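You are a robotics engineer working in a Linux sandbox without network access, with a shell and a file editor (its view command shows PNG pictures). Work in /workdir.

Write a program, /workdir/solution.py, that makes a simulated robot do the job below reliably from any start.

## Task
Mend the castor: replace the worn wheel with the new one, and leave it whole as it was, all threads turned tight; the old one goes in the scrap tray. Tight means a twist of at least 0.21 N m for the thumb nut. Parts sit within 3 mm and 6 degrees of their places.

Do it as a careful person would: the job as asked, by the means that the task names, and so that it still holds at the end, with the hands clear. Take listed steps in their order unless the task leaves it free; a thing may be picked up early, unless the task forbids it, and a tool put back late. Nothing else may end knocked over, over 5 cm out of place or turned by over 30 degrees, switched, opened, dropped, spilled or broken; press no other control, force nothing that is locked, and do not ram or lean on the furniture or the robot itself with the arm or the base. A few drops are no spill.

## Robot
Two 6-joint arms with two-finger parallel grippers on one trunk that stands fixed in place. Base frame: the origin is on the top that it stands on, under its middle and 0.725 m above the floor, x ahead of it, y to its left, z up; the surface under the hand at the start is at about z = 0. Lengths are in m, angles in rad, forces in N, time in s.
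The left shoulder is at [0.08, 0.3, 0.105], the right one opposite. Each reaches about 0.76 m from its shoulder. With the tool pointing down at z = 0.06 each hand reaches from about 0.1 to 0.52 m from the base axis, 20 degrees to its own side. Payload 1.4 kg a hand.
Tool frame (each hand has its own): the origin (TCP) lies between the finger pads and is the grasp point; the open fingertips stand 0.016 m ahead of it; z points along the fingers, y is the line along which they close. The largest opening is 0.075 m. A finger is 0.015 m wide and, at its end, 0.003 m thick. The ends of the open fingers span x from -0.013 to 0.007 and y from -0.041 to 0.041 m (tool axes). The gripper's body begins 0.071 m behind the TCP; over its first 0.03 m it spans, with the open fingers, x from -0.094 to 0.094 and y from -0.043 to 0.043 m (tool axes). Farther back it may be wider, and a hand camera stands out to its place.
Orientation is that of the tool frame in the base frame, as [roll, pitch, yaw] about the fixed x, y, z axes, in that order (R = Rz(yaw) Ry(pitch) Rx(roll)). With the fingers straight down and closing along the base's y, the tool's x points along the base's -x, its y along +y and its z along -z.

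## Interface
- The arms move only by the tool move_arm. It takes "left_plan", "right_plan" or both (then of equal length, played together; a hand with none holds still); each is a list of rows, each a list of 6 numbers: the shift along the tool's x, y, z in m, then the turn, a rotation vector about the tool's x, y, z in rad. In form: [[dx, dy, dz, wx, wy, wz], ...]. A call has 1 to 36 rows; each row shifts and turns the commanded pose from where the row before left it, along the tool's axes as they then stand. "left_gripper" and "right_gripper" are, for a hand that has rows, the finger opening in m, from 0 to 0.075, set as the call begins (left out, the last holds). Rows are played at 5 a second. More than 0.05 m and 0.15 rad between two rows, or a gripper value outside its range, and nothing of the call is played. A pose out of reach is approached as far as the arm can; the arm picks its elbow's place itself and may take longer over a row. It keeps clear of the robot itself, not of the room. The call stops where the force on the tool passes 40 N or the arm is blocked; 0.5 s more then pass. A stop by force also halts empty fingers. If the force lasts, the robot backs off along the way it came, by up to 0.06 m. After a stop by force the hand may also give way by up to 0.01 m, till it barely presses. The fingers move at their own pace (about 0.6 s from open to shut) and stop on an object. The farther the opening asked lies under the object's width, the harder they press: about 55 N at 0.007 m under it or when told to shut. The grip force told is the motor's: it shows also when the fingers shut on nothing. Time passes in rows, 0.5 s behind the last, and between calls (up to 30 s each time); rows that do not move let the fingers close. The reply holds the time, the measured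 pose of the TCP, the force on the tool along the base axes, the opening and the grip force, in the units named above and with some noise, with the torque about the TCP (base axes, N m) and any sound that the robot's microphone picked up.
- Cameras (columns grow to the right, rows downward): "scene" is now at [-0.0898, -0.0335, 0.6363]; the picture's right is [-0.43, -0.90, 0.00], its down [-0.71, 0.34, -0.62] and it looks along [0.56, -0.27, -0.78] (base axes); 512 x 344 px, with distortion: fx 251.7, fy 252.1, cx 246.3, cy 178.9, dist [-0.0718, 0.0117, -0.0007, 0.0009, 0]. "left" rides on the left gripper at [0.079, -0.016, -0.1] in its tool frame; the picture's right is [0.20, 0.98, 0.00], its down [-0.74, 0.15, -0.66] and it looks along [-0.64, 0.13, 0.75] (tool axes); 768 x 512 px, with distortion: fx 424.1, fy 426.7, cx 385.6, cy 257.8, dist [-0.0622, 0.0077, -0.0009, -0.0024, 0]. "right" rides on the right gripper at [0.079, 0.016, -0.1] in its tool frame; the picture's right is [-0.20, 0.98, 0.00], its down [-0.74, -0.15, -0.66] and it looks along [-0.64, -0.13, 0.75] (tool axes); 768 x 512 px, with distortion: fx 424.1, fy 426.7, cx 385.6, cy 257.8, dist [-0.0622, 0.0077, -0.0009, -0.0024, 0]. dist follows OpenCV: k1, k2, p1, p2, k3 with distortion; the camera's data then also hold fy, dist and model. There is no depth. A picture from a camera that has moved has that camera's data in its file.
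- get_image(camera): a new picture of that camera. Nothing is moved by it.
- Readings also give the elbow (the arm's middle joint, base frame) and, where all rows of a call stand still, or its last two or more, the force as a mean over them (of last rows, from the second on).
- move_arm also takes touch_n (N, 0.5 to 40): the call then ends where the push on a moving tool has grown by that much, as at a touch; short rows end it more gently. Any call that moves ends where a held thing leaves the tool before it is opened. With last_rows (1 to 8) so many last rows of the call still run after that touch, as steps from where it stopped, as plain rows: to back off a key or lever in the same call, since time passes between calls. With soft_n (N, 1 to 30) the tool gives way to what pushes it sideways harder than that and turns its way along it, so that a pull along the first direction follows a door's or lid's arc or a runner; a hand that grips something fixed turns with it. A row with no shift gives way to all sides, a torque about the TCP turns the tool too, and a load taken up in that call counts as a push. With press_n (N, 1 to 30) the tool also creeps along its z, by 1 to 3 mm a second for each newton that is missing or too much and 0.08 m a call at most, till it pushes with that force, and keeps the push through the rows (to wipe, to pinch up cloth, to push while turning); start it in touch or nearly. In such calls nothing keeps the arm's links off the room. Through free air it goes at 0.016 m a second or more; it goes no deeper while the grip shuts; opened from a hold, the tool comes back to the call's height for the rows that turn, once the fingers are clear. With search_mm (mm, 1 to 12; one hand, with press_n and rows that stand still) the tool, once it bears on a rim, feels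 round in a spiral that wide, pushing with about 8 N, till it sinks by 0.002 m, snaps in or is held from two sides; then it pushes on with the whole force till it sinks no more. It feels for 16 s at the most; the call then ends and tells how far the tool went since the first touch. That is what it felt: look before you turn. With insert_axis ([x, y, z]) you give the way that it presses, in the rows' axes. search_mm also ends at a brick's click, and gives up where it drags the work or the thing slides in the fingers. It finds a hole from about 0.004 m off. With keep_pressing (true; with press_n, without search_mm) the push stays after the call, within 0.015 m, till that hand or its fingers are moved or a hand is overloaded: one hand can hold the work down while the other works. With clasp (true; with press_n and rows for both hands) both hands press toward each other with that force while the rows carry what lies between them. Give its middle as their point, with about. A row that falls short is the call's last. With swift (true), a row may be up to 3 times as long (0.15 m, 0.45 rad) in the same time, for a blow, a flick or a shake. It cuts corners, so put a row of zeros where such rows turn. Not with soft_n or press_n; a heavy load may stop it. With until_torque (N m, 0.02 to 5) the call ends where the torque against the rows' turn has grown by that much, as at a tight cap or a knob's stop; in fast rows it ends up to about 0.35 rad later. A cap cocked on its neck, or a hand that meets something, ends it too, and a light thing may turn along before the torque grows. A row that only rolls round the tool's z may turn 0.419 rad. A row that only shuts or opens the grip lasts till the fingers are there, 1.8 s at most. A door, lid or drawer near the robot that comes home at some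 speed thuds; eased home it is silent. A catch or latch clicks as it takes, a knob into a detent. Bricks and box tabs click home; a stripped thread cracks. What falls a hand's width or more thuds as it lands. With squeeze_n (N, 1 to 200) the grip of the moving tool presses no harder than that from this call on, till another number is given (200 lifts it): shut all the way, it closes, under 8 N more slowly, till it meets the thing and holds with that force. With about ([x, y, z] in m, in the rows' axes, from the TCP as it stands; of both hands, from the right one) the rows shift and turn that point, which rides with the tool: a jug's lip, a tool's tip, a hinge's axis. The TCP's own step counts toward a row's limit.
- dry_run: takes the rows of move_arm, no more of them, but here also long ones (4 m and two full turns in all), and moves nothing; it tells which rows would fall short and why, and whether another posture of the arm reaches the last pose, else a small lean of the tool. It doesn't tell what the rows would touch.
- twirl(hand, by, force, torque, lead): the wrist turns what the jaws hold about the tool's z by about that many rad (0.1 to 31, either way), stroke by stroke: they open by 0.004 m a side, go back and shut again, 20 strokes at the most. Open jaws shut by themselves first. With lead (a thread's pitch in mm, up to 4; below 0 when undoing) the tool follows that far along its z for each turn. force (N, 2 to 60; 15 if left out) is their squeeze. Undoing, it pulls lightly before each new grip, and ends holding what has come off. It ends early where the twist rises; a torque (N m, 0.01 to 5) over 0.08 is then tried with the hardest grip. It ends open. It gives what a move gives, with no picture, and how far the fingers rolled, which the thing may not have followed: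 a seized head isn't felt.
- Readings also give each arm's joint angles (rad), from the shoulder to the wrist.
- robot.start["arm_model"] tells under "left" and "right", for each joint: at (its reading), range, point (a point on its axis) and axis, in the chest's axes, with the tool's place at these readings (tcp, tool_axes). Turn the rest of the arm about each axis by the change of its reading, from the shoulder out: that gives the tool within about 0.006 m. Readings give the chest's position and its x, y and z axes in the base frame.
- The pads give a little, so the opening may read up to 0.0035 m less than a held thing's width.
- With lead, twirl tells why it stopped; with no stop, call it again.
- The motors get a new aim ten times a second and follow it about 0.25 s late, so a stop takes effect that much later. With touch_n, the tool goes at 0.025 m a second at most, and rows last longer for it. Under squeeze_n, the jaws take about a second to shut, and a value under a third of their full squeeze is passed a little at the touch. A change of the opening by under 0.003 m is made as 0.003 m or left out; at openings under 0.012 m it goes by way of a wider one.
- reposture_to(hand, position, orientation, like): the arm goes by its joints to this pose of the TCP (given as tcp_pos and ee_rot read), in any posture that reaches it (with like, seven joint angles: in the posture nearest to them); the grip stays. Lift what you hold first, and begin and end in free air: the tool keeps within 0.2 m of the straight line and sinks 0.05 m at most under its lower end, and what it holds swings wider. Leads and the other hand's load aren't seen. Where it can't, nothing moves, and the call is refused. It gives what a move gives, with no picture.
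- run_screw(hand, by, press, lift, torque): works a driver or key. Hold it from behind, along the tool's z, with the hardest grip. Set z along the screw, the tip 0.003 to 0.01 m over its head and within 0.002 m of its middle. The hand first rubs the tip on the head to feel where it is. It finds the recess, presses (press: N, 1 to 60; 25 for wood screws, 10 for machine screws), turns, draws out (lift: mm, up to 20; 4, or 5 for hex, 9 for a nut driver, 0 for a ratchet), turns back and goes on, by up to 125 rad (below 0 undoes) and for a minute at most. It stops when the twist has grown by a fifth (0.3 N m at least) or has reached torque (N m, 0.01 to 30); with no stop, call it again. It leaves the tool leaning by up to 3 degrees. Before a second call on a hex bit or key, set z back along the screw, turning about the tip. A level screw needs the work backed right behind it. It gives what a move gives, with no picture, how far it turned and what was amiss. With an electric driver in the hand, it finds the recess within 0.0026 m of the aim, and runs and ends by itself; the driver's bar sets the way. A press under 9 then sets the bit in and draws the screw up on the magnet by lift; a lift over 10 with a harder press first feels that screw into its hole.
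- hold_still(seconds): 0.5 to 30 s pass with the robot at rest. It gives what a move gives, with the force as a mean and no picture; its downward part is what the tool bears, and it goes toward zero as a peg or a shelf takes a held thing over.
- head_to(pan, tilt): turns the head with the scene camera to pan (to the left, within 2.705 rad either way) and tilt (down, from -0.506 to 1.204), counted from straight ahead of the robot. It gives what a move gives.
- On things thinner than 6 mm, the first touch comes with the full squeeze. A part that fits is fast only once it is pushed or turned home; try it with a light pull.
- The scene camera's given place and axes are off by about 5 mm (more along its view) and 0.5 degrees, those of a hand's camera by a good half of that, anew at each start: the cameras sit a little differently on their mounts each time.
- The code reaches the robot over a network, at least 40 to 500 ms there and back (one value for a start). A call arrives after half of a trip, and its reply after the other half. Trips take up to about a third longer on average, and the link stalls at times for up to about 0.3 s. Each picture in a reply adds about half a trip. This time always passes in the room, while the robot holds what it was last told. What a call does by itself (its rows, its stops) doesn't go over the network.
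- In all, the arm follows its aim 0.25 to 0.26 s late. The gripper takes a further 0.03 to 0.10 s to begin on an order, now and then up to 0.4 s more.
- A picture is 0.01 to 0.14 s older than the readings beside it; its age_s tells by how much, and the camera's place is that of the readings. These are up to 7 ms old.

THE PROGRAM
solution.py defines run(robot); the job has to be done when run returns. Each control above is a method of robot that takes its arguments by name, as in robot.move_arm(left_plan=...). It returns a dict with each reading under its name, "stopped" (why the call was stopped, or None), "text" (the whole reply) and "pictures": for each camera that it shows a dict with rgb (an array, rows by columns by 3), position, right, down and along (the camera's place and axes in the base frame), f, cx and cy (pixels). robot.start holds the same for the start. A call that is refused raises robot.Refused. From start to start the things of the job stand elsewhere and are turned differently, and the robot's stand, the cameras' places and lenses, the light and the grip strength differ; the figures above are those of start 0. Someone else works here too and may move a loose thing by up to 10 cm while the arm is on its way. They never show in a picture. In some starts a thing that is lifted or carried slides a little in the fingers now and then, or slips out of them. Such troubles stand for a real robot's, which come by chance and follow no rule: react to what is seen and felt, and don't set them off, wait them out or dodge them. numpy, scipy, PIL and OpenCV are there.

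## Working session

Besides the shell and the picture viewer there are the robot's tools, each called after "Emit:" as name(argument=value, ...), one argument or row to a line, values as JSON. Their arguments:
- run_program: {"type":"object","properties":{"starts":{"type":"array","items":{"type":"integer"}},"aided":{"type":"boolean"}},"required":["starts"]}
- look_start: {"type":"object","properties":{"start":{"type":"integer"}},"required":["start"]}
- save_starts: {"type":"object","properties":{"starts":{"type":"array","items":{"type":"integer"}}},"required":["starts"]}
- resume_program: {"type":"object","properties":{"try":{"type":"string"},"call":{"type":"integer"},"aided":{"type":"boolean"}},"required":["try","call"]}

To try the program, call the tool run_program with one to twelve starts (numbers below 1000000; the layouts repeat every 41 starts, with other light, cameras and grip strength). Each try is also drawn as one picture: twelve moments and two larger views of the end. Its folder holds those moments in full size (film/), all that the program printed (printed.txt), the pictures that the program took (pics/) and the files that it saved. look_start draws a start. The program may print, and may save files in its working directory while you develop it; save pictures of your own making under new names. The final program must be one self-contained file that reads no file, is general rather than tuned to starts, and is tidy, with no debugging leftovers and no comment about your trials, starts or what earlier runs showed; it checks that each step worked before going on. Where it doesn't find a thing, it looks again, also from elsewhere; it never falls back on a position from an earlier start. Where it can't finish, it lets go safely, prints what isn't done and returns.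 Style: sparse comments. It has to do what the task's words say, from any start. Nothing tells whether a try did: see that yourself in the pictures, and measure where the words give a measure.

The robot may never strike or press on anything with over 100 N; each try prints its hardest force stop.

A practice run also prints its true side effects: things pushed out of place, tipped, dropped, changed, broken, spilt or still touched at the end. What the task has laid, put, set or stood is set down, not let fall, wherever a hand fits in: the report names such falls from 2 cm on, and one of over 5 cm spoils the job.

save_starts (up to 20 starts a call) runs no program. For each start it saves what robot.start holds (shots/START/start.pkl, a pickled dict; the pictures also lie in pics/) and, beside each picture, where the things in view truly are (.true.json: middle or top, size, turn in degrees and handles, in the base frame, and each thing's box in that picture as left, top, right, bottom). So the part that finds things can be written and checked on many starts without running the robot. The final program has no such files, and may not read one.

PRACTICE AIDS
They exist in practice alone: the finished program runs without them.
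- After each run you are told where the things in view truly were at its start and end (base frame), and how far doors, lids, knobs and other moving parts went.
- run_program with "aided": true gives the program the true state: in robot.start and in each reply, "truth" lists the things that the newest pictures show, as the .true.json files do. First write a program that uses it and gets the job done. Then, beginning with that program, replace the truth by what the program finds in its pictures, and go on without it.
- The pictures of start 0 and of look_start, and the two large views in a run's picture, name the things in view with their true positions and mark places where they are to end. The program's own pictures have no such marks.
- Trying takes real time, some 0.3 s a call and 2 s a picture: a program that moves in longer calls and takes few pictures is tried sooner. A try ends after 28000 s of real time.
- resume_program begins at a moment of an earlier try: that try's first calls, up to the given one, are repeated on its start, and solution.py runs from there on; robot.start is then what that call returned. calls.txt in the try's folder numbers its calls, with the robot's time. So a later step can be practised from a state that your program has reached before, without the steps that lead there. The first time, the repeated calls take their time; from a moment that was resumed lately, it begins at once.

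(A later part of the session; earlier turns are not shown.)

```bash
cd /workdir && cat sol/a.py sol/b.py
```

```text
"""Replace the wheel of a castor that lies in its holder, axle upright.

Edge models of the castor and its parts are fitted to the hand cameras' pictures. The fits tell where
the parts are and also correct the arms' joint readings. Models are drawn in mm, all else is in m.
"""
from itertools import islice, product

import cv2
import numpy as np
from scipy.ndimage import maximum_filter
from scipy.spatial import ConvexHull
from scipy.spatial.transform import Rotation

X, Y, Z = np.eye(3)
DOWN = np.diag([-1.0, 1.0, -1.0])
STILL = [0.0] * 6
FIXED = 0, 0
DEG = np.pi / 180
PADS = np.array([-0.0005, 0, 0.0105])


class Trouble(Exception):
    """A step that did not work."""


class Lost(Trouble):
    """A thing is not in sight anywhere."""


class Slipped(Trouble):
    """The part has left the fingers."""


# ---------------------------------------------------------------- geometry

def unit(v):
    v = np.asarray(v, float)
    return v / np.maximum(np.linalg.norm(v, axis=-1, keepdims=True), 1e-12)


def rot(v):
    return Rotation.from_rotvec(v).as_matrix()


def log(R):
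    return Rotation.from_matrix(R).as_rotvec()


def pose(R=np.eye(3), p=(0, 0, 0)):
    T = np.eye(4)
    T[:3, :3], T[:3, 3] = R, p
    return T


def inv(T):
    return pose(T[:3, :3].T, -T[:3, :3].T @ T[:3, 3])


def apply(T, points):
    return np.asarray(points) @ T[:3, :3].T + T[:3, 3]


def moved(T, shift):
    return pose(T[:3, :3], T[:3, 3] + shift)


def twist(x, centre):
    R = rot(x[3:])
    return pose(R, centre - R @ centre + x[:3])


def nearest_rotation(columns):
    u, _, v = np.linalg.svd(np.array(columns, float).T)
    return u @ v


def turn_between(a, b):
    axis = np.cross(a, b)
    return rot(unit(axis) * np.arctan2(np.linalg.norm(axis), np.dot(a, b)))


def bearing(v):
    return np.arctan2(v[1], v[0])


def wrap(angle, period=2 * np.pi):
    return (angle + period / 2) % period - period / 2


def tilt(T):
    return np.arccos(min(1.0, abs(T[2, 2])))


def roll(T):
    return np.arctan2(T[2, 1], T[2, 2])


def apart(a, b):
    return np.linalg.norm((np.asarray(a) - b)[..., :2], axis=-1)


# ---------------------------------------------------------------- pictures and edge models

def faint(image):
    """The slope at which an edge counts half: lower in the dark."""
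    return np.clip(0.02 * image.mean(-1), 2, 4)


class Picture:
    def __init__(self, data):
        self.rgb = np.asarray(data['rgb'])
        self.size = np.array(self.rgb.shape[1::-1])
        self.pose = pose(nearest_rotation([data['right'], data['down'], data['along']]), data['position'])
        self.f = np.array([data['f'], data.get('fy', data['f'])])
        self.c = np.array([data['cx'], data['cy']])
        self.dist = np.array(data.get('dist', np.zeros(5)), float)
        self.image = cv2.GaussianBlur(np.sqrt(self.rgb.astype(np.float32) + 12) * 16, (0, 0), 0.8)
        self.maps = None

    def project(self, points):
        x, y = np.clip(points[..., :2] / np.maximum(points[..., 2:], 1e-3), -1.7, 1.7).T
        k1, k2, p1, p2, k3 = self.dist
        r = x * x + y * y
        g = 1 + r * (k1 + r * (k2 + r * k3))
        bent = [x * g + 2 * p1 * x * y + p2 * (r + 2 * x * x), y * g + p1 * (r + 2 * y * y) + 2 * p2 * x * y]
        return np.array(bent).T * self.f + self.c

    def ray(self, uv):
        flat = ((np.asarray(uv, float) - self.c) / self.f).reshape(1, 1, 2)
        return unit([*cv2.undistortPoints(flat, np.eye(3), self.dist).ravel(), 1])

    def shows(self, points):
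        uv = self.project(points)
        return (points[..., 2] > 0.02) & ((uv > 3) & (uv < self.size - 4)).all(-1)

    def sample(self, uv):
        uv = uv.astype(np.float32)
        return cv2.remap(self.image, uv[..., 0], uv[..., 1], cv2.INTER_LINEAR,
                         borderMode=cv2.BORDER_REPLICATE)

    def edge_maps(self):
        """How much each pixel looks like an edge, for twelve directions."""
        if self.maps is None:
            smooth = cv2.GaussianBlur(self.image, (0, 0), 0.8)
            gx, gy = cv2.Sobel(smooth, -1, 1, 0) / 8, cv2.Sobel(smooth, -1, 0, 1) / 8
            xx, xy, yy = (a.sum(2) for a in (gx * gx, gx * gy, gy * gy))
            size = np.sqrt(xx + yy)
            weight, maps = size / (size + faint(smooth)), []
            for c, s in zip(np.cos(np.arange(12) * np.pi / 12), np.sin(np.arange(12) * np.pi / 12)):
                share = (c * c * xx + 2 * c * s * xy + s * s * yy) / (size * size + 1e-6)
                maps.append(cv2.GaussianBlur((share ** 6 - 0.226) * weight, (0, 0), 1.6))
            self.maps = np.array(maps, np.float32)
        return self.maps


class Shape:
    """Samples along the edges of a rigid thing, and convex solids that hide what is behind it.

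    A sample holds: place, tangent, the normals of its two faces, rounding, and for a pole its side."""

    def __init__(self, step=2.5):
        self.step, self.edges, self.solids = step, np.zeros((0, 14)), []

    def add(self, other, shift):
        edges = other.edges.copy()
        edges[:, :3] += shift
        self.edges = np.vstack([self.edges, edges])
        self.solids += [np.c_[s[:, :3], s[:, 3] + s[:, :3] @ shift] for s in other.solids]

    def edge(self, points, tangent, n1, n2, radius=0, side=0):
        one = np.ones((len(points), 1))
        columns = [points / 1e3, unit(tangent), unit(n1), unit(n2), radius / 1e3, side]
        self.edges = np.vstack([self.edges, np.hstack([c * one for c in columns])])

    def line(self, a, b, n1=Z, n2=Z, radius=0, side=0, step=None):
        a, b = np.array(a, float), np.array(b, float)
        n = max(1, round(np.linalg.norm(b - a) / (step or self.step)))
        self.edge(a + np.outer((np.arange(n) + 0.5) / n, b - a), b - a, n1, n2, radius, side)

    def ring(self, r, z, n1=(0, 1), n2=(0, 1), at=(0, 0), radius=0, arc=(0, 2 * np.pi)):
        n = max(2, round((arc[1] - arc[0]) * max(r, 5) / self.step))
        a = arc[0] + (np.arange(n) + 0.5) / n * (arc[1] - arc[0])
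        out = np.c_[np.cos(a), np.sin(a), 0 * a]
        self.edge(out * r + [*at, z], np.cross(Z, out), out * n1[0] + Z * n1[1], out * n2[0] + Z * n2[1],
                  radius)

    def solid(self, points):
        planes = np.unique(np.round(ConvexHull(np.array(points, float)).equations, 5), axis=0)
        self.solids.append(planes * [1, 1, 1, -1e-3])

    def block(self, low, high):
        self.solid([(x, y, z) for x in (low[0], high[0]) for y in (low[1], high[1])
                    for z in (low[2], high[2])])

    def sector(self, profile, angles=np.arange(12) * np.pi / 6, at=(0, 0)):
        self.solid([(at[0] + r * np.cos(a), at[1] + r * np.sin(a), z) for a in angles for r, z in profile])

    def pole(self, r, z0, z1, at=(0, 0)):
        for side in (-1, 1):
            self.line([*at, z0], [*at, z1], X, X, r, side)
        self.sector([(r, z0), (r, z1)], at=at)

    def box(self, low, high, r):
        low, high, axes = np.array(low, float), np.array(high, float), np.eye(3)
        for a, b, c in ((0, 1, 2), (1, 2, 0), (2, 0, 1)):
            for sb, sc in ((-1, -1), (-1, 1), (1, -1), (1, 1)):
                start = np.where(axes[b] * sb + axes[c] * sc > 0, high - r, low + r)
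                self.line(start, start + axes[a] * (high - low - 2 * r), axes[b] * sb, axes[c] * sc, r)
        self.block(low + 0.45 * r, high - 0.45 * r)

    def slab(self, x, y0, y1, z0, z1, corner, r):
        """A plate with round corners and edges."""
        centres = [(x - corner, y1 - corner), (corner - x, y1 - corner),
                   (corner - x, y0 + corner), (x - corner, y0 + corner)]
        for z, n in ((z0 + r, -1), (z1 - r, 1)):
            for k, out in enumerate((X, Y, -X, -Y)):
                a, b = (np.r_[c, z] + out * (corner - r) for c in (centres[k - 1], centres[k]))
                self.line(a, b, out, n * Z, r)
                self.ring(corner - r, z, (1, 0), (0, n), centres[k], r, (k * np.pi / 2, (k + 1) * np.pi / 2))
        self.solid([(cx + (corner - r / 2) * dx, cy + (corner - r / 2) * dy, z) for cx, cy in centres
                    for dx, dy in ((1, 0), (0, 1), (-1, 0), (0, -1)) for z in (z0 + r / 2, z1 - r / 2)])

    def seen(self, T):
        """Points and tangents in the camera's frame, and weights: 0 for edges that face away."""
        c, t, n1, n2, r, side = np.split(self.edges, [3, 6, 9, 12, 13], axis=1)
        eye = inv(T)[:3, 3] - c
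        eye -= (eye * t).sum(1, keepdims=True) * t
        sine = np.clip(r / np.linalg.norm(eye, axis=1, keepdims=True), 0, 0.9)
        eye, middle = unit(eye), unit(n1 + n2)
        f1, f2 = ((eye * n).sum(1, keepdims=True) > 0 for n in (n1, n2))
        out = np.cross(t, eye)
        out *= np.where(side != 0, side, np.sign((out * middle).sum(1, keepdims=True)))
        crease = f1 & f2 & (side == 0)
        points = c + r * np.where(crease, middle, out * np.sqrt(1 - sine ** 2) + eye * sine)
        weight = (f1 | f2 | (side != 0)) * np.where(crease & (r > 0), 0.15, 1)
        return apply(T, points), t @ T[:3, :3].T, weight[:, 0]

    def holds(self, T, points, margin):
        local = apply(inv(T), points)
        return any((local @ planes[:, :3].T < planes[:, 3] + margin).all(1).any() for planes in self.solids)

    def hides(self, T, points, grow):
        eye = inv(T)[:3, 3]
        rays = apply(inv(T), points) - eye
        hidden = np.zeros(len(points), bool)
        for planes in self.solids:
            slope = rays @ planes[:, :3].T
            t = (planes[:, 3] + grow - planes[:, :3] @ eye) / np.where(slope == 0, 1e-12, slope)
            hidden |= np.where(slope < 0, t, 0).max(1) < np.minimum(np.where(slope >= 0, t, 1).min(1), 1)
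        return hidden


class Fit:
    """hits counts the samples that met an edge; score is their share, least its lowest in any direction."""

    def __init__(self, T, cov, hits=0.0, score=0.0, least=0.0):
        self.pose, self.cov, self.hits, self.score, self.least = T, cov, hits, score, least
        self.merit = hits * score


def visible(pic, shape, T, screens):
    points, _, weight = shape.seen(T)
    index = np.flatnonzero((weight > 0) & pic.shows(points))
    for screen, place, grow in [(shape, T, -0.0004), *screens]:
        index = index[~screen.hides(place, points[index], grow)]
    return index


def outline(pic, points, tangents):
    """Pixels, normals and foreshortening of edge samples."""
    uv = pic.project(points)
    step = pic.project(points + 1e-4 * tangents) - uv
    length = np.linalg.norm(step, axis=1) * points[:, 2] / (1e-4 * pic.f[0])
    return uv, unit(step[:, ::-1] * [-1, 1]), np.minimum(length, 1)


def nearest_edges(pic, uv, normal, spread):
    """The likeliest edge pixel along each normal, and its strength from 0 to 1."""
    reach = np.ceil(2 * spread + 0.5)
    steps = np.arange(-reach - 1.5, reach + 1.51, 0.5)
    across = uv[:, None] + steps[:, None] * normal[:, None]
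    along = (normal[:, ::-1] * [1, -1])[:, None]
    profile = np.mean([pic.sample(across + k * along) for k in (-2.4, -1.2, 0, 1.2, 2.4)], axis=0)
    slope = np.linalg.norm(profile[:, 2:] - profile[:, :-2], axis=2)
    a, b, c = slope[:, :-2], slope[:, 1:-1], slope[:, 2:]
    offset = steps[2:-2] + np.clip(0.25 * (a - c) / np.minimum(a - 2 * b + c, -1e-6), -0.5, 0.5)
    strength = np.where((b >= a) & (b > c), b * b / (b * b + faint(profile[:, 2:-2]) ** 2), 0)
    merit = strength * np.sqrt(b) * np.exp(-0.5 * (offset / (1.3 * spread)) ** 2)
    best = np.arange(len(uv)), merit.argmax(1)
    return uv + normal * offset[best][:, None], strength[best]


def refine(pic, shape, T, screens, centre, slack, prior=None, axes=None, widest=6):
    """Fit a pose to the edges. slack is the prior's spread along and about the axes, at the centre."""
    prior = T if prior is None else prior
    basis = np.kron(np.eye(2), prior[:3, :3] if axes is None else axes)
    stiffness = basis @ np.diag(1 / np.square(slack)) @ basis.T
    for stage, spread in enumerate(s for s in (6, 4, 2.5, 1.5, 1.2, 1) if s <= widest):
        if stage in (0, 2):
            index = visible(pic, shape, T, screens)
        if len(index) < 6:
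            return Fit(T, np.linalg.inv(stiffness))
        points, tangents, weight = (a[index] for a in shape.seen(T))
        uv, normal, length = outline(pic, points, tangents)
        weight = weight * length
        goal, strength = nearest_edges(pic, uv, normal, spread)
        for _ in range(3):
            c, uv = apply(T, centre), pic.project(points)
            g = np.stack([((pic.project(points + 1e-6 * e) - uv) * normal).sum(1) for e in (X, Y, Z)], 1)
            J = np.hstack([g, np.cross(points - c, g)]) / 1e-6
            miss = ((goal - uv) * normal).sum(1)
            w = weight * strength / (1 + (miss / (0.6 * spread)) ** 2) ** 2 / (0.8 * spread) ** 2
            pull = np.r_[apply(prior, centre) - c, log(prior[:3, :3] @ T[:3, :3].T)]
            H = J.T @ (J * w[:, None]) + stiffness
            change = twist(np.linalg.solve(H, J.T @ (w * miss) + stiffness @ pull), c)
            T, points = change @ T, apply(change, points)
    met = weight * strength * np.exp(-0.5 * (miss / 0.8) ** 2)
    facing = np.cos(bearing(normal.T) - np.arange(8)[:, None] * np.pi / 8) ** 8
    least = (facing @ met / (facing @ weight + 0.5)).min()
    return Fit(T, np.linalg.inv(H), met.sum(), met.sum() / weight.sum(), least)


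def slide(pic, shape, T, screens, centre, reach, turns=(0,), scales=(1,), sides=1):
    """Shift, turn and scale the outline in the picture. Gives (merit, pose) for the best matches.

    The edges are sorted by direction into so many sides, of which the worst counts."""
    index = visible(pic, shape, T, screens)
    if len(index) < 12:
        return []
    points, tangents, weight = (a[index[::len(index) // 350 + 1]] for a in shape.seen(T))
    c, maps, found = apply(T, centre), pic.edge_maps(), []
    shifts = np.arange(-reach, reach + 1, 2)
    for turn in turns:
        for scale in scales:
            change = twist(np.r_[c * (1 / scale - 1), unit(c) * turn], c)
            uv, normal, length = outline(pic, apply(change, points), tangents @ change[:3, :3].T)
            bins = np.round(bearing(normal.T) * 12 / np.pi).astype(int) % 12
            merit = np.zeros((sides, len(shifts), len(shifts)), np.float32)
            for k, (u, v), w in zip(bins, np.round(uv).astype(int) - reach, weight * length):
                i, j = max(0, (1 - v) // 2), max(0, (1 - u) // 2)
                patch = maps[k, v + 2 * i:max(0, v + 2 * reach + 1):2, u + 2 * j:max(0, u + 2 * reach + 1):2]
                merit[k * sides // 12, i:i + patch.shape[0], j:j + patch.shape[1]] += w * patch
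            totals = np.bincount(bins * sides // 12, weight * length, sides) + 1
            merit = (merit / totals[:, None, None]).min(0)
            peaks = (merit == cv2.dilate(merit, np.ones((5, 5)))) & (merit > 0.6 * merit.max())
            found += [(merit[i, j], shifts[[j, i]], change) for i, j in zip(*np.nonzero(peaks))]
    best = []
    for merit, shift, change in sorted(found, key=lambda f: -f[0])[:60]:
        if len(best) < 3 and all(np.hypot(*(shift - b[1])) > 5 for b in best):
            swing = turn_between(unit(c), pic.ray(pic.project(c) + shift))
            best.append((merit, shift, pose(swing) @ change @ T))
    return [(merit, place) for merit, _, place in best]


def scan(pic, shape, T, screens, centre, axes, spans):
    """Try a grid of shifts along the axes and turns about them, each span as (step, count either way).

    Gives the best few poses."""
    index = visible(pic, shape, T, screens)
    if len(index) < 12:
        return []
    points, tangents, weight = (a[index[::len(index) // 150 + 1]] for a in shape.seen(T))
    _, normal, length = outline(pic, points, tangents)
    bins, c = np.round(bearing(normal.T) * 12 / np.pi).astype(int) % 12, apply(T, centre)
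    grid = np.meshgrid(*(step * np.arange(-count, count + 1) for step, count in spans), indexing='ij')
    moves = np.stack(grid, -1).reshape(-1, 2, 3) @ axes.T
    tried = points + moves[:, :1] + np.cross(moves[:, 1:], points - c)
    u, v = np.clip(np.round(pic.project(tried.astype(np.float32))), 0, pic.size - 1).astype(int).T
    merit = ((weight * length) @ pic.edge_maps()[bins[:, None], v, u]).reshape(grid[0].shape)
    peaks = np.flatnonzero(merit == maximum_filter(merit, 5))
    return [twist(moves[k].ravel(), c) @ T for k in peaks[np.argsort(-merit.ravel()[peaks])[:4]]]


# ---------------------------------------------------------------- the things
# The castor's frame: origin on the table under the axle, z up, the holder toward -y.
# A part's frame: origin in the middle of its underside.

def fork_shape():
    s = Shape()
    s.box([-50.2, -165.1, 8.2], [50.2, 39.5, 24.1], 3.7)
    s.box([-23.8, -155.9, 18], [23.8, -128.4, 76.9], 2.5)
    s.box([-19.3, -106.1, 31.4], [19.3, -72.1, 93.6], 2.3)
    s.slab(17.3, -105, 17, 24, 32.6, 10, 1)
    s.ring(11, 37.2, (1, 0), (0, 1))
    s.pole(6, 38, 92)
    for y, top in ((0, 127.6), (-88, 118.7)):
        s.pole(4, 94, top - 1, (0, y))
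        s.ring(3, top, (1, 1), (0, 1), (0, y))
    mat = [(-91.1, -456, 8.6), (130.9, -456, 8.6), (130.9, 456, 8.6), (-91.1, 456, 8.6)]
    for k in range(4):
        s.line(mat[k - 1], mat[k], step=8)
    return s


def wheel_shape():
    s = Shape()
    s.ring(18, 44, (1, 0), (0, 1))
    s.pole(18, 30, 44)
    s.ring(12.95, 44)
    s.ring(6.3, 44)
    s.ring(43.85, 35, (-1, 0), (0, 1))
    s.ring(51, 36)
    s.ring(58, 35, (0.15, 1), (1, 0.6))
    s.ring(61.4, 29.4, (1, 0.6), (1, 0), radius=0.3)
    s.ring(61.4, 14.6, (1, 0), (1, -0.6), radius=0.3)
    s.sector([(18, 0), (46, 15), (46, 29), (18, 30)])
    tyre = [(45.5, 9), (45.5, 35), (57.5, 34.5), (61, 29), (61, 15), (57.5, 9.5)]
    for k in range(16):
        s.sector(tyre, np.array([k, k + 1]) * np.pi / 8)
    return s


def bush_shape(bore, *steps):
    """Each step: radius, bottom and top, from the top one down."""
    s = Shape(1.5)
    s.ring(steps[0][0], steps[0][2], (1, 0), (0, 1))
    s.ring(bore, steps[0][2])
    s.ring(bore, 0, (0, -1), (0, -1))
    for r, bottom, top in steps:
        s.ring(r, bottom, (1, 0), (0, -1))
        s.pole(r, bottom, top)
    return s


def cap_shape():
    s = Shape(1.5)
    s.ring(3.85, 0, (0, -1), (0, -1))
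    s.ring(9.05, 0, (1, 0), (0, -1))
    s.ring(9.05, 11.7, (1, 0), (1, 1.5), radius=0.01)
    s.pole(9.05, 0, 11.7)
    s.sector([(9, 11), (5, 14.5)])
    return s


def plate_shape():
    s = Shape()
    s.slab(16.9, -60.9, 60.9, 0, 10, 9.8, 1.1)
    for y in (-44, 44):
        s.ring(4.4, 9.6, at=(0, y))
    return s


def tray_shape():
    s = Shape(1.5)
    for k, out in enumerate((X, Y, -X, -Y)):
        along = np.cross(Z, out)
        s.line(83.2 * out - 71 * along + 26.5 * Z, 83.2 * out + 71 * along + 26.5 * Z, step=5)
        s.ring(12.2, 26.5, at=71 * (out + along)[:2], arc=(k * np.pi / 2, (k + 1) * np.pi / 2))
        s.solid([r * out + t * along + z * Z for r in (79, 83) for t in (-79, 79) for z in (0, 26)])
    return s


def finger_outline(gap):
    s = Shape(1.8)
    for side in (-1, 1):
        corners = np.array([(-39.76, 0, -30), (-6.9, 0, 15.06), (5.77, 0, 15.31), (5.77, 2.81, 15.31),
                            (6.78, 7.03, -12.83), (7.26, 21.56, -48.82)])
        corners[:, 1] = side * (gap * 500 + corners[:, 1])
        for a, b in zip(corners, corners[1:]):
            s.line(a + 0.7 * unit(b - a), b - 0.7 * unit(b - a), X, X)
    return s


def hand_shape(gap):
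    s = Shape()
    sections = [(-7, 6, 2.9, 15.5), (-27.5, 7, 7.1, -13), (-54, 7.5, 22, -49), (-54, 7.5, 23, -75)]
    for side in (-1, 1):
        for pair in zip(sections, sections[1:]):
            s.solid([(x, side * (gap * 500 + y), z) for far, near, thick, z in pair
                     for x in (far, near) for y in (0, thick)])
    s.block([-60, -70, -90], [9, 70, -57])
    return s


def hand_points(gap):
    """Points over the hand's outside, for keeping it clear of things."""
    z = np.arange(15.5, -71, -6.5)
    far = np.interp(-z, [-15.5, 4, 15, 26, 35, 41, 45, 50], [-7, -20, -30, -40, -50, -60, -70, -95])
    thick = np.interp(-z, [-15.5, 13, 49], [3, 7, 23])
    fingers = [(x, side * (gap * 500 + y), h) for h, f, t in zip(z, far, thick) for side in (-1, 1)
               for x in np.linspace(f, 7, 3 + int(-f / 14)) for y in (0, t)]
    body = [(x, y, -71) for x in np.linspace(-94, 100, 20) for y in np.linspace(-48, 48, 10)]
    return np.array(fingers + body) / 1e3


class Thing:
    """Something that lies on the table. turns: the turns about its axis that look different.

    A fit's rating must pass likely to be followed, and certain to be believed after a search."""
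    likely, certain, sides = 0.45, 0.55, 1

    def __init__(self, name, shape, radius, height, turns=(0,)):
        self.name, self.shape, self.turns = name, shape, np.array(turns) * DEG
        self.radius, self.height = radius / 1e3, height / 1e3
        self.middle = Z * self.height / 2
        self.pose, self.seated = None, False
        self.fit = None  # DEV

    def depth(self, T):
        """How far it reaches below its middle."""
        return self.radius * np.sin(tilt(T)) + self.height / 2 * np.cos(tilt(T))

    def foot(self, T):
        return apply(T, self.middle) - Z * self.depth(T)

    def resting(self, R):
        """Its pose in this attitude, over the ground under its middle."""
        return pose(R, Z * self.depth(R) - R @ self.middle)

    def stances(self):
        """Groups of ways it may lie, likeliest first, each with the heights it may lie at."""
        return [([pose(rot(Z * turn)) for turn in self.turns], [0])]

    def slack(self, T):
        return 0.02, 0.02, 0.003, 0.03, 0.03, 0.2

    def rating(self, pic, fit):
        return fit.score

    def askew(self, T):
        return False


class Part(Thing):
    """A part of the castor. tips: how high over its underside the fingertips grip it."""

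    def __init__(self, name, shape, radius, height, width, seat, tips, squeeze, turns=(0,)):
        super().__init__(name, shape, radius, height, turns)
        self.width, self.tips, self.squeeze = width / 1e3, tips / 1e3, squeeze
        self.seat = np.array(seat) / 1e3
        self.free = 0.1187 if seat[1] < -80 else 0.1276
        self.entry = 0.093 if seat[2] < 90 else 0.1187 if seat[1] else self.free
        self.gap = self.width + 0.016
        self.seated, self.proud = True, 0
        self.offset = self.gripped = self.lean = None
        self.lifted = False

    def hold(self, lean, pads=None):
        """The part's pose in the tool's frame, for a grip that leans outward about the closing line."""
        R = rot(Z * np.pi / 2) @ rot(-Y * lean) @ DOWN
        if pads is None:
            pads = Z * (self.tips + 0.005 + 0.0064 * abs(np.sin(lean)))
        return inv(pose(R, pads - R @ PADS))

    def hover(self, T):
        """How far the fingertips must rise from the grip to be clear of it."""
        return 2 * self.depth(T) - self.tips + 0.012


class SmallPart(Part):
    """A round part that may land any way up, and on top of other things."""
    likely, certain, sides, steepest = 0.35, 0.62, 3, 180

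    def tipped(self, *angles):
        return [self.resting(rot(Z * heading) @ rot(X * angle * DEG)) for angle in angles if angle <= self.steepest
                for heading in np.linspace(0, 2 * np.pi, max(1, round(12 * np.sin(angle * DEG))), False)]

    def stances(self):
        return [(self.tipped(0, 180), [0]), (self.tipped(90), [0]),
                (self.tipped(0, 30, 60, 90, 120, 150, 180), [0, 0.024, 0.045, 0.066, 0.104])]

    def slack(self, T):
        tipping = 0.2 if self.askew(T) else 0.03
        return 0.02, 0.02, 0.008 if self.foot(T)[2] > 0.018 else 0.003, tipping, tipping, 0.2

    def rating(self, pic, fit):
        return fit.least

    def askew(self, T):
        return T[2, 2] < np.cos(15 * DEG) or self.foot(T)[2] > 0.018

    def hold_askew(self, T, lean):
        """The grip on it as it lies at T, for a hand that leans so far from the upright."""
        return self.hold(lean - roll(T), apply(inv(T), self.foot(T) + Z * max(self.depth(T), 0.0095)))


class Cap(SmallPart):
    def rating(self, pic, fit):
        inside = pic.project(apply(fit.pose, 0.7 * self.shape.edges[:, :3] + 0.3 * self.middle))
        u, v = np.clip(inside, 0, pic.size - 1).astype(int).T
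        r, g, b = pic.rgb[v, u].T
        yellow = (b < 0.6 * g) & (g > 0.45 * r)
        fit.yellow = yellow.mean(), np.median(b / (g + 1.)), np.median(g / (r + 1.))  # DEV
        return fit.least + 0.2 if yellow.mean() > 0.4 else 0


class Wheel(Part):
    likely = 0.58

    def __init__(self, name):
        super().__init__(name, wheel_shape(), 62, 44, 36, (0, 0, 37), 32, 45)

    def depth(self, T):
        return self.height / 2

    def stances(self):
        tilts = [rot(rot(Z * a) @ X * 14 * DEG) for a in np.arange(8) * np.pi / 4]
        return super().stances() + [([self.resting(R) for R in tilts], [0])]

    def slack(self, T):
        return 0.02, 0.02, 0.005, 0.15, 0.15, 0.2
```

```bash
cd /workdir && cat sol/c.py sol/d.py
```

```text
# ---------------------------------------------------------------- the arms

def heading_of(T):
    """Where a downward tool faces: away from its camera."""
    return bearing(T[:3, 1]) - np.pi / 2


def standing(point, heading):
    """The pose of an upright part whose y axis has this heading."""
    return pose(rot(Z * (heading - np.pi / 2)), point)


class Arm:
    """Kinematics, a running estimate of the readings' errors, and moves to true poses."""
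    JOINTS = [0, 1, 3, 4, 5, 6]
    PLAY = np.array([0.2, 0.1, 0.1, 0.15, 0.2, 0.25]) * DEG

    def __init__(self, job, name):
        self.job, self.name = job, name
        model, chest = job.now['arm_model'][name], np.array(job.now['chest position'])
        self.rest, self.limits = np.array(model['at'])[self.JOINTS], np.array(model['range'])[self.JOINTS]
        self.pivots = np.array(model['point'])[self.JOINTS] + chest
        self.axes = unit(np.array(model['axis'])[self.JOINTS])
        self.home = pose(nearest_rotation(model['tool_axes']), model['tcp'] + chest)
        # joint offsets, shift of the base, and joint play that holds only near where it was seen
        self.error = np.zeros(15)
        self.cov = np.diag(np.r_[np.array([2, 0.7, 0.7, 3, 3, 4]) * DEG, [0.012] * 3, self.PLAY] ** 2)
        self.seen_at = None
        self.mount = self.fit = None
        self.load = None
        self.snapped = False
        self.descent = []
        self.aim = self.reading()

    def forward(self, q):
        T, axes, pivots = np.eye(4), [], []
        for axis, pivot, angle in zip(self.axes, self.pivots, q - self.rest):
            axes.append(T[:3, :3] @ axis)
            pivots.append(apply(T, pivot))
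            T = T @ twist(np.r_[0, 0, 0, axis * angle], pivot)
        T = T @ self.home
        return T, np.hstack([np.cross(axes, T[:3, 3] - pivots), axes]).T

    def inverse(self, goal, q):
        for _ in range(30):
            T, J = self.forward(q)
            miss = np.r_[goal[:3, 3] - T[:3, 3], log(goal[:3, :3] @ T[:3, :3].T)]
            if np.abs(miss).max() < 2e-5:
                return q
            step = np.linalg.solve(J.T @ J + 1e-5 * np.eye(6), J.T @ miss)
            q = q + step * min(1, 0.4 / np.abs(step).max())
        return None

    def sense(self, what):
        return np.array(self.job.now[f'{self.name}_{what}'])

    def reading(self):
        return pose(Rotation.from_euler('xyz', self.sense('ee_rot')).as_matrix(), self.sense('tcp_pos'))

    def joints(self):
        told = self.sense('joint angles')[self.JOINTS]
        q = self.inverse(self.reading(), told)
        return told if q is None else q

    def play_kept(self, q):
        return np.zeros(6) if self.seen_at is None else np.exp(-np.abs(q - self.seen_at) / 0.15)

    def at(self):
        """Where the tool truly is."""
        q = self.joints()
        return moved(self.forward(q + self.error[:6] + self.error[9:] * self.play_kept(q))[0], self.error[6:9])

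    def solve(self, goal):
        """The joint readings at which the tool truly has this pose."""
        q = self.rest.copy()
        azimuth = self.azimuth(goal[:3, 3])
        q[0], q[5] = azimuth * self.axes[0, 2], wrap(heading_of(goal) - azimuth) * self.axes[5, 2]
        q = self.inverse(moved(goal, -self.error[6:9]), q)
        if q is None:
            return None
        q = q - self.error[:6]
        return q - self.error[9:] * self.play_kept(q)

    def learn(self, seen, noise):
        q = self.joints()
        kept = self.play_kept(q)
        fade = np.r_[np.ones(9), kept]
        before = self.error = self.error * fade
        drift = np.r_[[0] * 6, [1e-8] * 3, self.PLAY ** 2 * (1.25 - kept ** 2)]
        self.cov = self.cov * np.outer(fade, fade) + np.diag(drift)
        self.seen_at = q
        for _ in range(2):
            T, J = self.forward(q + self.error[:6] + self.error[9:])
            H = np.hstack([J, np.eye(6)[:, :3], J])
            miss = np.r_[seen[:3, 3] - T[:3, 3] - self.error[6:9], log(seen[:3, :3] @ T[:3, :3].T)]
            gain = self.cov @ H.T @ np.linalg.inv(H @ self.cov @ H.T + noise)
            self.error = before + gain @ (miss + H @ (self.error - before))
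        self.cov = self.cov - gain @ H @ self.cov

    def allow_for_sag(self):
        self.cov[:6, :6] += np.eye(6) * (0.4 * DEG) ** 2

    def azimuth(self, point):
        return bearing(point - self.pivots[0])

    def reaches(self, *goals, margin=0.015):
        for goal in goals:
            q = self.solve(goal)
            if q is None or np.minimum(q - self.limits[:, 0], self.limits[:, 1] - q).min() < margin:
                return False
        return True

    def leaning(self, goal, pivot=None):
        """This pose, leaned outward as far as the wrist needs."""
        pivot = apply(goal, PADS) if pivot is None else pivot
        across = rot(Z * self.azimuth(pivot)) @ Y
        for lean in np.r_[0:8, 8:60:2] * DEG:
            T = twist(np.r_[0, 0, 0, -lean * across], pivot) @ goal
            if self.reaches(T):
                return T
        raise Trouble(f'the {self.name} arm cannot reach {np.round(goal[:3, 3], 2)}')

    def overlook(self, point, distance, yaw=0):
        """A pose that points at this place from above."""
        R = rot(Z * (self.azimuth(point) + yaw)) @ DOWN
        return self.leaning(pose(R, point + Z * distance), point if apart(point, self.pivots[0]) > 0.22 else None)

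    def play(self, rows, gap=None, **options):
        """Gives why the rows were not played to their end, or None."""
        if gap is not None:
            options[self.name + '_gripper'] = float(gap)
        for first in range(0, len(rows), 36):
            some = rows[first:first + 36]
            reply = self.job.now = self.job.robot.move_arm(**{self.name + '_plan': some}, **options)
            self.snapped |= 'snap' in reply['text'].partition('heard')[2].partition('\n')[0]
            stop = reply['stopped'] or next((key for key in reply if 'reach' in key), None)
            for row in some:
                self.aim = self.aim @ pose(rot(row[3:]), row[:3])
            if stop:
                self.aim = self.reading()
            if self.load and self.lost():
                raise Slipped(f'the {self.load.name} slipped out of the fingers')
            if stop:
                return stop
        return None

    def must(self, stop):
        if stop:
            raise Trouble(f'the {self.name} arm was stopped: {stop}')

    def rows_through(self, path):
        rows, T = [], self.aim
        for goal in path:
            step = inv(T) @ goal
            rows.append([*np.round(step[:3, 3], 4).tolist(), *np.round(log(step[:3, :3]), 3).tolist()])
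            T = T @ pose(rot(rows[-1][3:]), rows[-1][:3])
        return rows

    def go(self, *goals, step=0.04, turn=0.14, trim=False, **options):
        """Move through true poses. With trim, the present lag behind the aim is made up for."""
        q = self.inverse(self.aim, self.joints())
        q = self.joints() if q is None else q
        lag = q - self.joints() if trim else 0
        path = [self.aim]
        for goal in goals:
            end = self.solve(goal)
            if end is None:
                raise Trouble(f'the {self.name} arm cannot reach {np.round(goal[:3, 3], 2)}')
            count, excess = 1, 2
            while excess > 1:
                leg = [self.forward(q + (end + lag - q) * (k + 1) / count)[0] for k in range(count)]
                hops = [inv(a) @ b for a, b in zip(path[-1:] + leg, leg)]
                excess = max(max(np.linalg.norm(h[:3, 3]) / step, np.linalg.norm(log(h[:3, :3])) / turn)
                             for h in hops)
                count = max(count + 1, int(count * excess))
            path, q = path + leg, end + lag
        return self.play(self.rows_through(path[1:]), **options)

    def settle(self, goal, tolerance=0.001):
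        """Go down to this pose and make up for the lag. False if the hand lands on something."""
        push = max(0, self.sense('wrist_force')[2])
        for k in range(3):
            stop = self.go(goal, step=0.004, trim=k > 0)
            miss = (self.at() - goal)[:3, 3]
            if stop or miss[2] > 0.002 and self.sense('wrist_force')[2] > push + 10:
                return False
            if np.abs(miss).max() < tolerance:
                break
        return True

    def grip(self, part, squeeze, over=0.003):
        """Shut the fingers. Tells whether they hold something as wide as this part."""
        for _ in range(3):
            self.play([STILL] * 2, 0, squeeze_n=squeeze)
            if self.sense('finger_gap') < part.width + 0.001:
                break
        return -0.005 < self.sense('finger_gap') - part.width < over

    def open(self, gap):
        self.load = None
        self.play([STILL], gap)

    def lost(self):
        return self.sense('finger_gap') < self.load.width - 0.007

    def holding(self):
        """Where the held part is."""
        return self.at() @ self.load.offset


# ---------------------------------------------------------------- seeing

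class View:
    """A picture with the transform from the base frame to its camera, and what blocks the sight."""

    def __init__(self, pic, T, screens):
        self.pic, self.T, self.screens = pic, T, screens


class Bench:
    """What is known about the things and the hands, kept up to date by looking."""

    def __init__(self, robot):
        self.robot, self.now = robot, robot.start
        self.arms = self.left, self.right = Arm(self, 'left'), Arm(self, 'right')
        self.fork, self.castor = fork_shape(), None
        nut = bush_shape(4.15, (14.8, 4, 14), (9, 0, 4))
        self.cap = Cap('cap', cap_shape(), 9, 15, 18, (0, 0, 119), 1.5, 25)
        self.axle_nut = SmallPart('axle nut', nut, 15, 14, 29.5, (0, 0, 104), 3.5, 28)
        self.rear_nut = SmallPart('rear nut', nut, 15, 14, 29.5, (0, -88, 104), 3.5, 28)
        self.plate = Part('side plate', plate_shape(), 62, 10, 34, (0, -44, 94), 1.5, 40, range(0, 180, 12))
        self.spacer = SmallPart('spacer', bush_shape(6.35, (11, 0, 12.1)), 11, 12, 22, (0, 0, 81), 2, 25)
        self.spacer.steepest = 90
        self.worn, self.new = Wheel('worn wheel'), Wheel('new wheel')
        self.new.seated = False
        self.tray = Thing('scrap tray', tray_shape(), 100, 28, range(0, 90, 10))
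        self.parts = [self.cap, self.axle_nut, self.rear_nut, self.plate, self.spacer, self.worn, self.new]

    def assembly(self, without=None):
        shape = Shape()
        shape.add(self.fork, np.zeros(3))
        for part in self.parts:
            if part.seated and part is not without:
                shape.add(part.shape, part.seat + Z * part.proud)
        return shape

    def lying(self, without=None):
        return [t for t in [self.tray, *self.parts] if t.pose is not None and t is not without]

    def obstacles(self, without=None):
        return [(self.assembly(without), self.castor)] + [(t.shape, t.pose) for t in self.lying(without)]

    def on_board(self, point):
        """How far this place lies inside the board's edge."""
        x, y, _ = apply(inv(self.castor), point).T
        return np.minimum(0.115 - abs(x - 0.02), 0.46 - abs(y))

    def ground(self, point):
        return np.array([point[0], point[1], 0.0086 if self.on_board(point) > 0 else 0])

    def picture(self, camera):
        return Picture(self.robot.get_image(camera=camera)['pictures'][camera])

    def measure_mount(self, arm, pic):
        """Find the hand camera's place on the hand by the outline of the open fingers."""
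        shape, told = finger_outline(0.075), inv(pic.pose) @ arm.reading()
        starts = slide(pic, shape, told, [], np.zeros(3), 50, scales=(0.92, 0.96, 1, 1.04, 1.08))
        slack = [0.004] * 3 + [0.003] * 3
        fit = max((refine(pic, shape, S, [], np.zeros(3), slack, told) for _, S in starts),
                  key=lambda f: f.hits)
        arm.mount = fit.pose
        return fit.score > 0.5

    def measure_castor(self, pic):
        """Find the castor in a scene picture, starting from what is yellow like its cap."""
        r, g, b = cv2.GaussianBlur(pic.rgb.astype(np.float32), (0, 0), 1).transpose(2, 0, 1)
        yellow = (np.minimum(0.8 * r, g) - b) / (r + g + 60)
        yellow -= cv2.GaussianBlur(yellow, (0, 0), 5)
        rows, columns = np.nonzero(yellow == cv2.dilate(yellow, np.ones((9, 9))))
        shape, centre, spots, starts = self.assembly(), np.array([0, -0.04, 0.08]), [], []
        for k in np.argsort(-yellow[rows, columns])[:60]:
            ray = pic.pose[:3, :3] @ pic.ray((columns[k], rows[k]))
            point = pic.pose[:3, 3] + ray * (0.127 - pic.pose[2, 3]) / min(ray[2], -0.01)
            if 0.1 < point[0] < 0.45 and abs(point[1]) < 0.4:
                spots.append(point * [1, 1, 0])
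        for point in spots[:4]:
            for heading in np.arange(0, 360, 8) * DEG:
                T = inv(pic.pose) @ standing(point, heading)
                starts += slide(pic, shape, T, [], centre, 6)[:1]
        slack, axes = [0.01, 0.01, 0.002, 0.005, 0.005, 0.1], pic.pose[:3, :3].T
        fits = [refine(pic, shape, S, [], centre, slack, axes=axes, widest=2.5)
                for _, S in sorted(starts, key=lambda s: -s[0])[:4]]
        fit = max(fits, key=lambda f: f.hits, default=None)
        if fit:
            turned = (fit.pose @ twist(np.r_[0, 0, 0, 0, 0, a * DEG], centre) for a in np.arange(-7, 7.1, 0.7))
            fit = max((refine(pic, shape, S, [], centre, slack, axes=axes, widest=4) for S in turned),
                      key=lambda f: f.hits)
        if fit and fit.score > 0.45:
            T = pic.pose @ fit.pose
            self.castor = standing(apply(T, Z * 0.08) * [1, 1, 0], bearing(T[:3, 1]))
            return View(pic, fit.pose @ inv(self.castor), [])

    def look(self, arm, without=None):
        """Take a hand picture; measure the held part, and the hand's place by the castor."""
        pic, hand = self.picture(arm.name), hand_shape(arm.sense('finger_gap'))
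        screens = [(hand, arm.mount, 0.0015)]
        if arm.load:
            self.measure_load(arm, pic, [(hand, arm.mount, 0.0006)])
            screens.append((arm.load.shape, arm.mount @ arm.load.offset, 0.002))
        self.measure_hand(arm, pic, screens, self.assembly(without))
        return View(pic, arm.mount @ inv(arm.at()), screens)

    def measure_load(self, arm, pic, screens):
        """Measure the held part. It stays near where it was gripped, unless it has clearly moved:

        sideways while it still stood, along its axis once it is lifted."""
        part = arm.load
        up, middle = unit(part.gripped[:3, 2] * [1, 0, 1]), apply(part.gripped, part.middle) * [1, 0, 1]
        squared = np.array([-Y, np.cross(Y, up), up]).T
        T = arm.mount @ pose(squared, middle - squared @ part.middle)
        axes, slack = T[:3, :3], np.array([0.0004, 0.0004, 0.0004, 0.03, 0.01, 0.01])
        fit = refine(pic, part.shape, T, screens, part.middle, slack, widest=2.5)
        swings = 0.0012 / part.radius, 12 if part.radius > 0.03 else 4
        spans = [FIXED, (0.001, 8), (0.001, 12 if part.lifted else 1), swings, FIXED, FIXED]
        slack *= [1, 1, 15, 6, 1, 1] if part.lifted else [1, 15, 1, 6, 1, 1]
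        for start in scan(pic, part.shape, T, screens, part.middle, axes, spans):
            other = refine(pic, part.shape, start, screens, part.middle, slack, T, axes, 2.5)
            if other.hits > 1.15 * fit.hits + 3:
                fit = other
                part.gripped = inv(arm.mount) @ fit.pose
        part.offset = inv(arm.mount) @ fit.pose
        part.fit = fit  # DEV

    def measure_hand(self, arm, pic, screens, shape):
        T, centre, fits = arm.mount @ inv(arm.at()) @ self.castor, (0, -0.04, 0.08), []
        if arm.seen_at is not None:
            slack = [0.004] * 3 + [0.015] * 3
            fits.append(refine(pic, shape, T, screens, centre, slack))
            if fits[0].score < 0.7:
                starts = slide(pic, shape, T, screens, centre, 24, np.arange(-2, 3) * DEG)
                others = [refine(pic, shape, S, screens, centre, slack, T) for _, S in starts]
                fits += [f for f in others if f.score > 0.68 and f.hits > 1.15 * fits[0].hits]
        if not fits or fits[-1].score < 0.55 and len(visible(pic, shape, T, screens)) > 300:
            reach = 50 if fits else 110
            starts = slide(pic, shape, T, screens, centre, reach, np.arange(-8, 9, 2) * DEG, (0.93, 1, 1.07))
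            fits += [refine(pic, shape, S, screens, centre, [0.01] * 3 + [0.1] * 3) for _, S in starts]
        fit = arm.fit = max(fits, key=lambda f: f.hits, default=Fit(T, None))
        if fit.score > 0.5 and fit.hits > 40:
            camera = self.castor @ inv(fit.pose)
            seen = camera @ arm.mount
            G = np.kron(np.eye(2), camera[:3, :3])
            G[:3, 3:] = np.cross(np.eye(3), seen[:3, 3] - apply(self.castor, centre)) @ camera[:3, :3]
            doubt = 4 + (250 / fit.hits) ** 2
            arm.learn(seen, doubt * G @ fit.cov @ G.T + np.diag([5e-5] * 3 + [5e-4] * 3) ** 2)

    def screens(self, view, thing):
        return view.screens + [(shape, view.T @ T, 0.001) for shape, T in self.obstacles(thing)]

    def best_fit(self, view, thing, starts, widths=(6,)):
        """The best fit from these pairs of start and prior, if it is good enough."""
        screens = self.screens(view, thing)

        def fitted(start, prior, widest):
            return prior, refine(view.pic, thing.shape, start, screens, thing.middle, thing.slack(prior),
                                 view.T @ prior, view.T[:3, :3], widest)

        fits = [fitted(view.T @ start, prior, w) for (start, prior), w in product(starts, widths)]
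        for prior, fit in sorted(fits, key=lambda f: -f[1].merit)[:1]:
            sight = unit(apply(fit.pose, thing.middle))
            fits += [fitted(moved(fit.pose, sight * d), prior, 2.5) for d in (-0.007, -0.003, 0, 0.003, 0.007)]
        good = [f for _, f in fits if f.hits > 0.2 * thing.shape.seen(f.pose)[2].sum()
                and thing.rating(view.pic, f) > min(0.45, thing.likely)]
        return max(good, key=lambda f: f.merit, default=None)

    def vacant(self, thing, point):
        """Whether a thing may be here: short of the leaflet, and not where another part is known to be."""
        others = [apply(self.castor, p.seat) if p.seated else apply(p.pose, p.middle) for p in self.parts
                  if p not in (thing, self.plate) and (p.seated or p.pose is not None)]
        return apply(inv(self.castor), point)[0] < 0.19 and all(apart(point, p) > 0.014 for p in others)

    def match(self, view, thing, guesses, reach):
        screens, eye, starts = self.screens(view, thing), inv(view.T)[:3, 3], []
        for guess in guesses:
            middle = apply(guess, thing.middle)
            for merit, S in slide(view.pic, thing.shape, view.T @ guess, screens, thing.middle, reach,
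                                  sides=thing.sides):
                ray = apply(inv(view.T) @ S, thing.middle) - eye
                level = eye + ray * (middle[2] - eye[2]) / ray[2]
                starts.append((merit, level, moved(guess, eye + ray - middle), moved(guess, level - middle)))
        starts = (s[2:] for s in sorted(starts, key=lambda s: -s[0]) if self.vacant(thing, s[1]))
        return self.best_fit(view, thing, list(islice(starts, 8 + len(guesses) // 50)))

    def locate(self, view, thing):
        """Measure a lying thing at or near the place where it is expected. Gives the rating, or 0."""
        T = view.T @ thing.pose
        step = 4 * np.linalg.norm(T[:3, 3]) / view.pic.f[0]
        spans = [(step, 12), (step, 12), (0.003, 2), FIXED, FIXED, (0.03, 2 * (len(thing.turns) > 1))]
        around = scan(view.pic, thing.shape, T, self.screens(view, thing), thing.middle, view.T[:3, :3], spans)
        fit, *others = (self.best_fit(view, thing, [(inv(view.T) @ S, thing.pose) for S in starts], (2.5, 6))
                        for starts in ([T], around))
        if isinstance(thing, SmallPart):
            foot = thing.foot(thing.pose)
            others += [self.match(view, thing, [moved(S, foot) for S in stances], 40)
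                       for stances, _ in thing.stances()[:3 if thing.askew(thing.pose) else 2]]
        for other in filter(None, others):
            if not fit or other.merit > 1.2 * fit.merit and other.score > fit.score - 0.03:
                fit = other
        rating = thing.rating(view.pic, fit) if fit else 0
        if rating < thing.likely:
            return 0
        thing.pose = inv(view.T) @ fit.pose
        thing.fit = fit  # DEV
        return rating

    def spots(self, view, thing, step, height):
        """Places all over the view where a thing could lie: on the table, or at this height on another."""
        eye, obstacles = inv(view.T), self.obstacles(thing)
        for uv in product(*(np.arange(step / 2, size, step) for size in view.pic.size)):
            ray = eye[:3, :3] @ view.pic.ray(uv)
            point = eye[:3, 3] + ray * (height + thing.middle[2] - eye[2, 3]) / min(ray[2], -0.01)
            x, y, _ = apply(inv(self.castor), point)
            if -0.3 < x < 0.2 and abs(y) < 0.6 and apart(point, eye[:3, 3]) < 3 * eye[2, 3]:
                if not height:
                    yield self.ground(point)
                elif any(shape.holds(T, [point - thing.middle], 0.018) for shape, T in obstacles):
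                    yield point - thing.middle

    def search(self, view, thing):
        """Look for a thing all over this view. Gives the best fit's rating, or 0."""
        step, rating = 32 if isinstance(thing, Wheel) and view.pic.size[0] < 600 else 80, 0
        for stances, heights in thing.stances():
            spots = [spot for height in heights for spot in self.spots(view, thing, step, height)]
            fit = self.match(view, thing, [moved(S, p) for p in spots for S in stances], step // 2 + 6)
            if fit and thing.rating(view.pic, fit) > rating:
                thing.pose, rating = inv(view.T) @ fit.pose, thing.rating(view.pic, fit)
                thing.fit = fit  # DEV
            if rating > 0.7:
                break
        return rating
```

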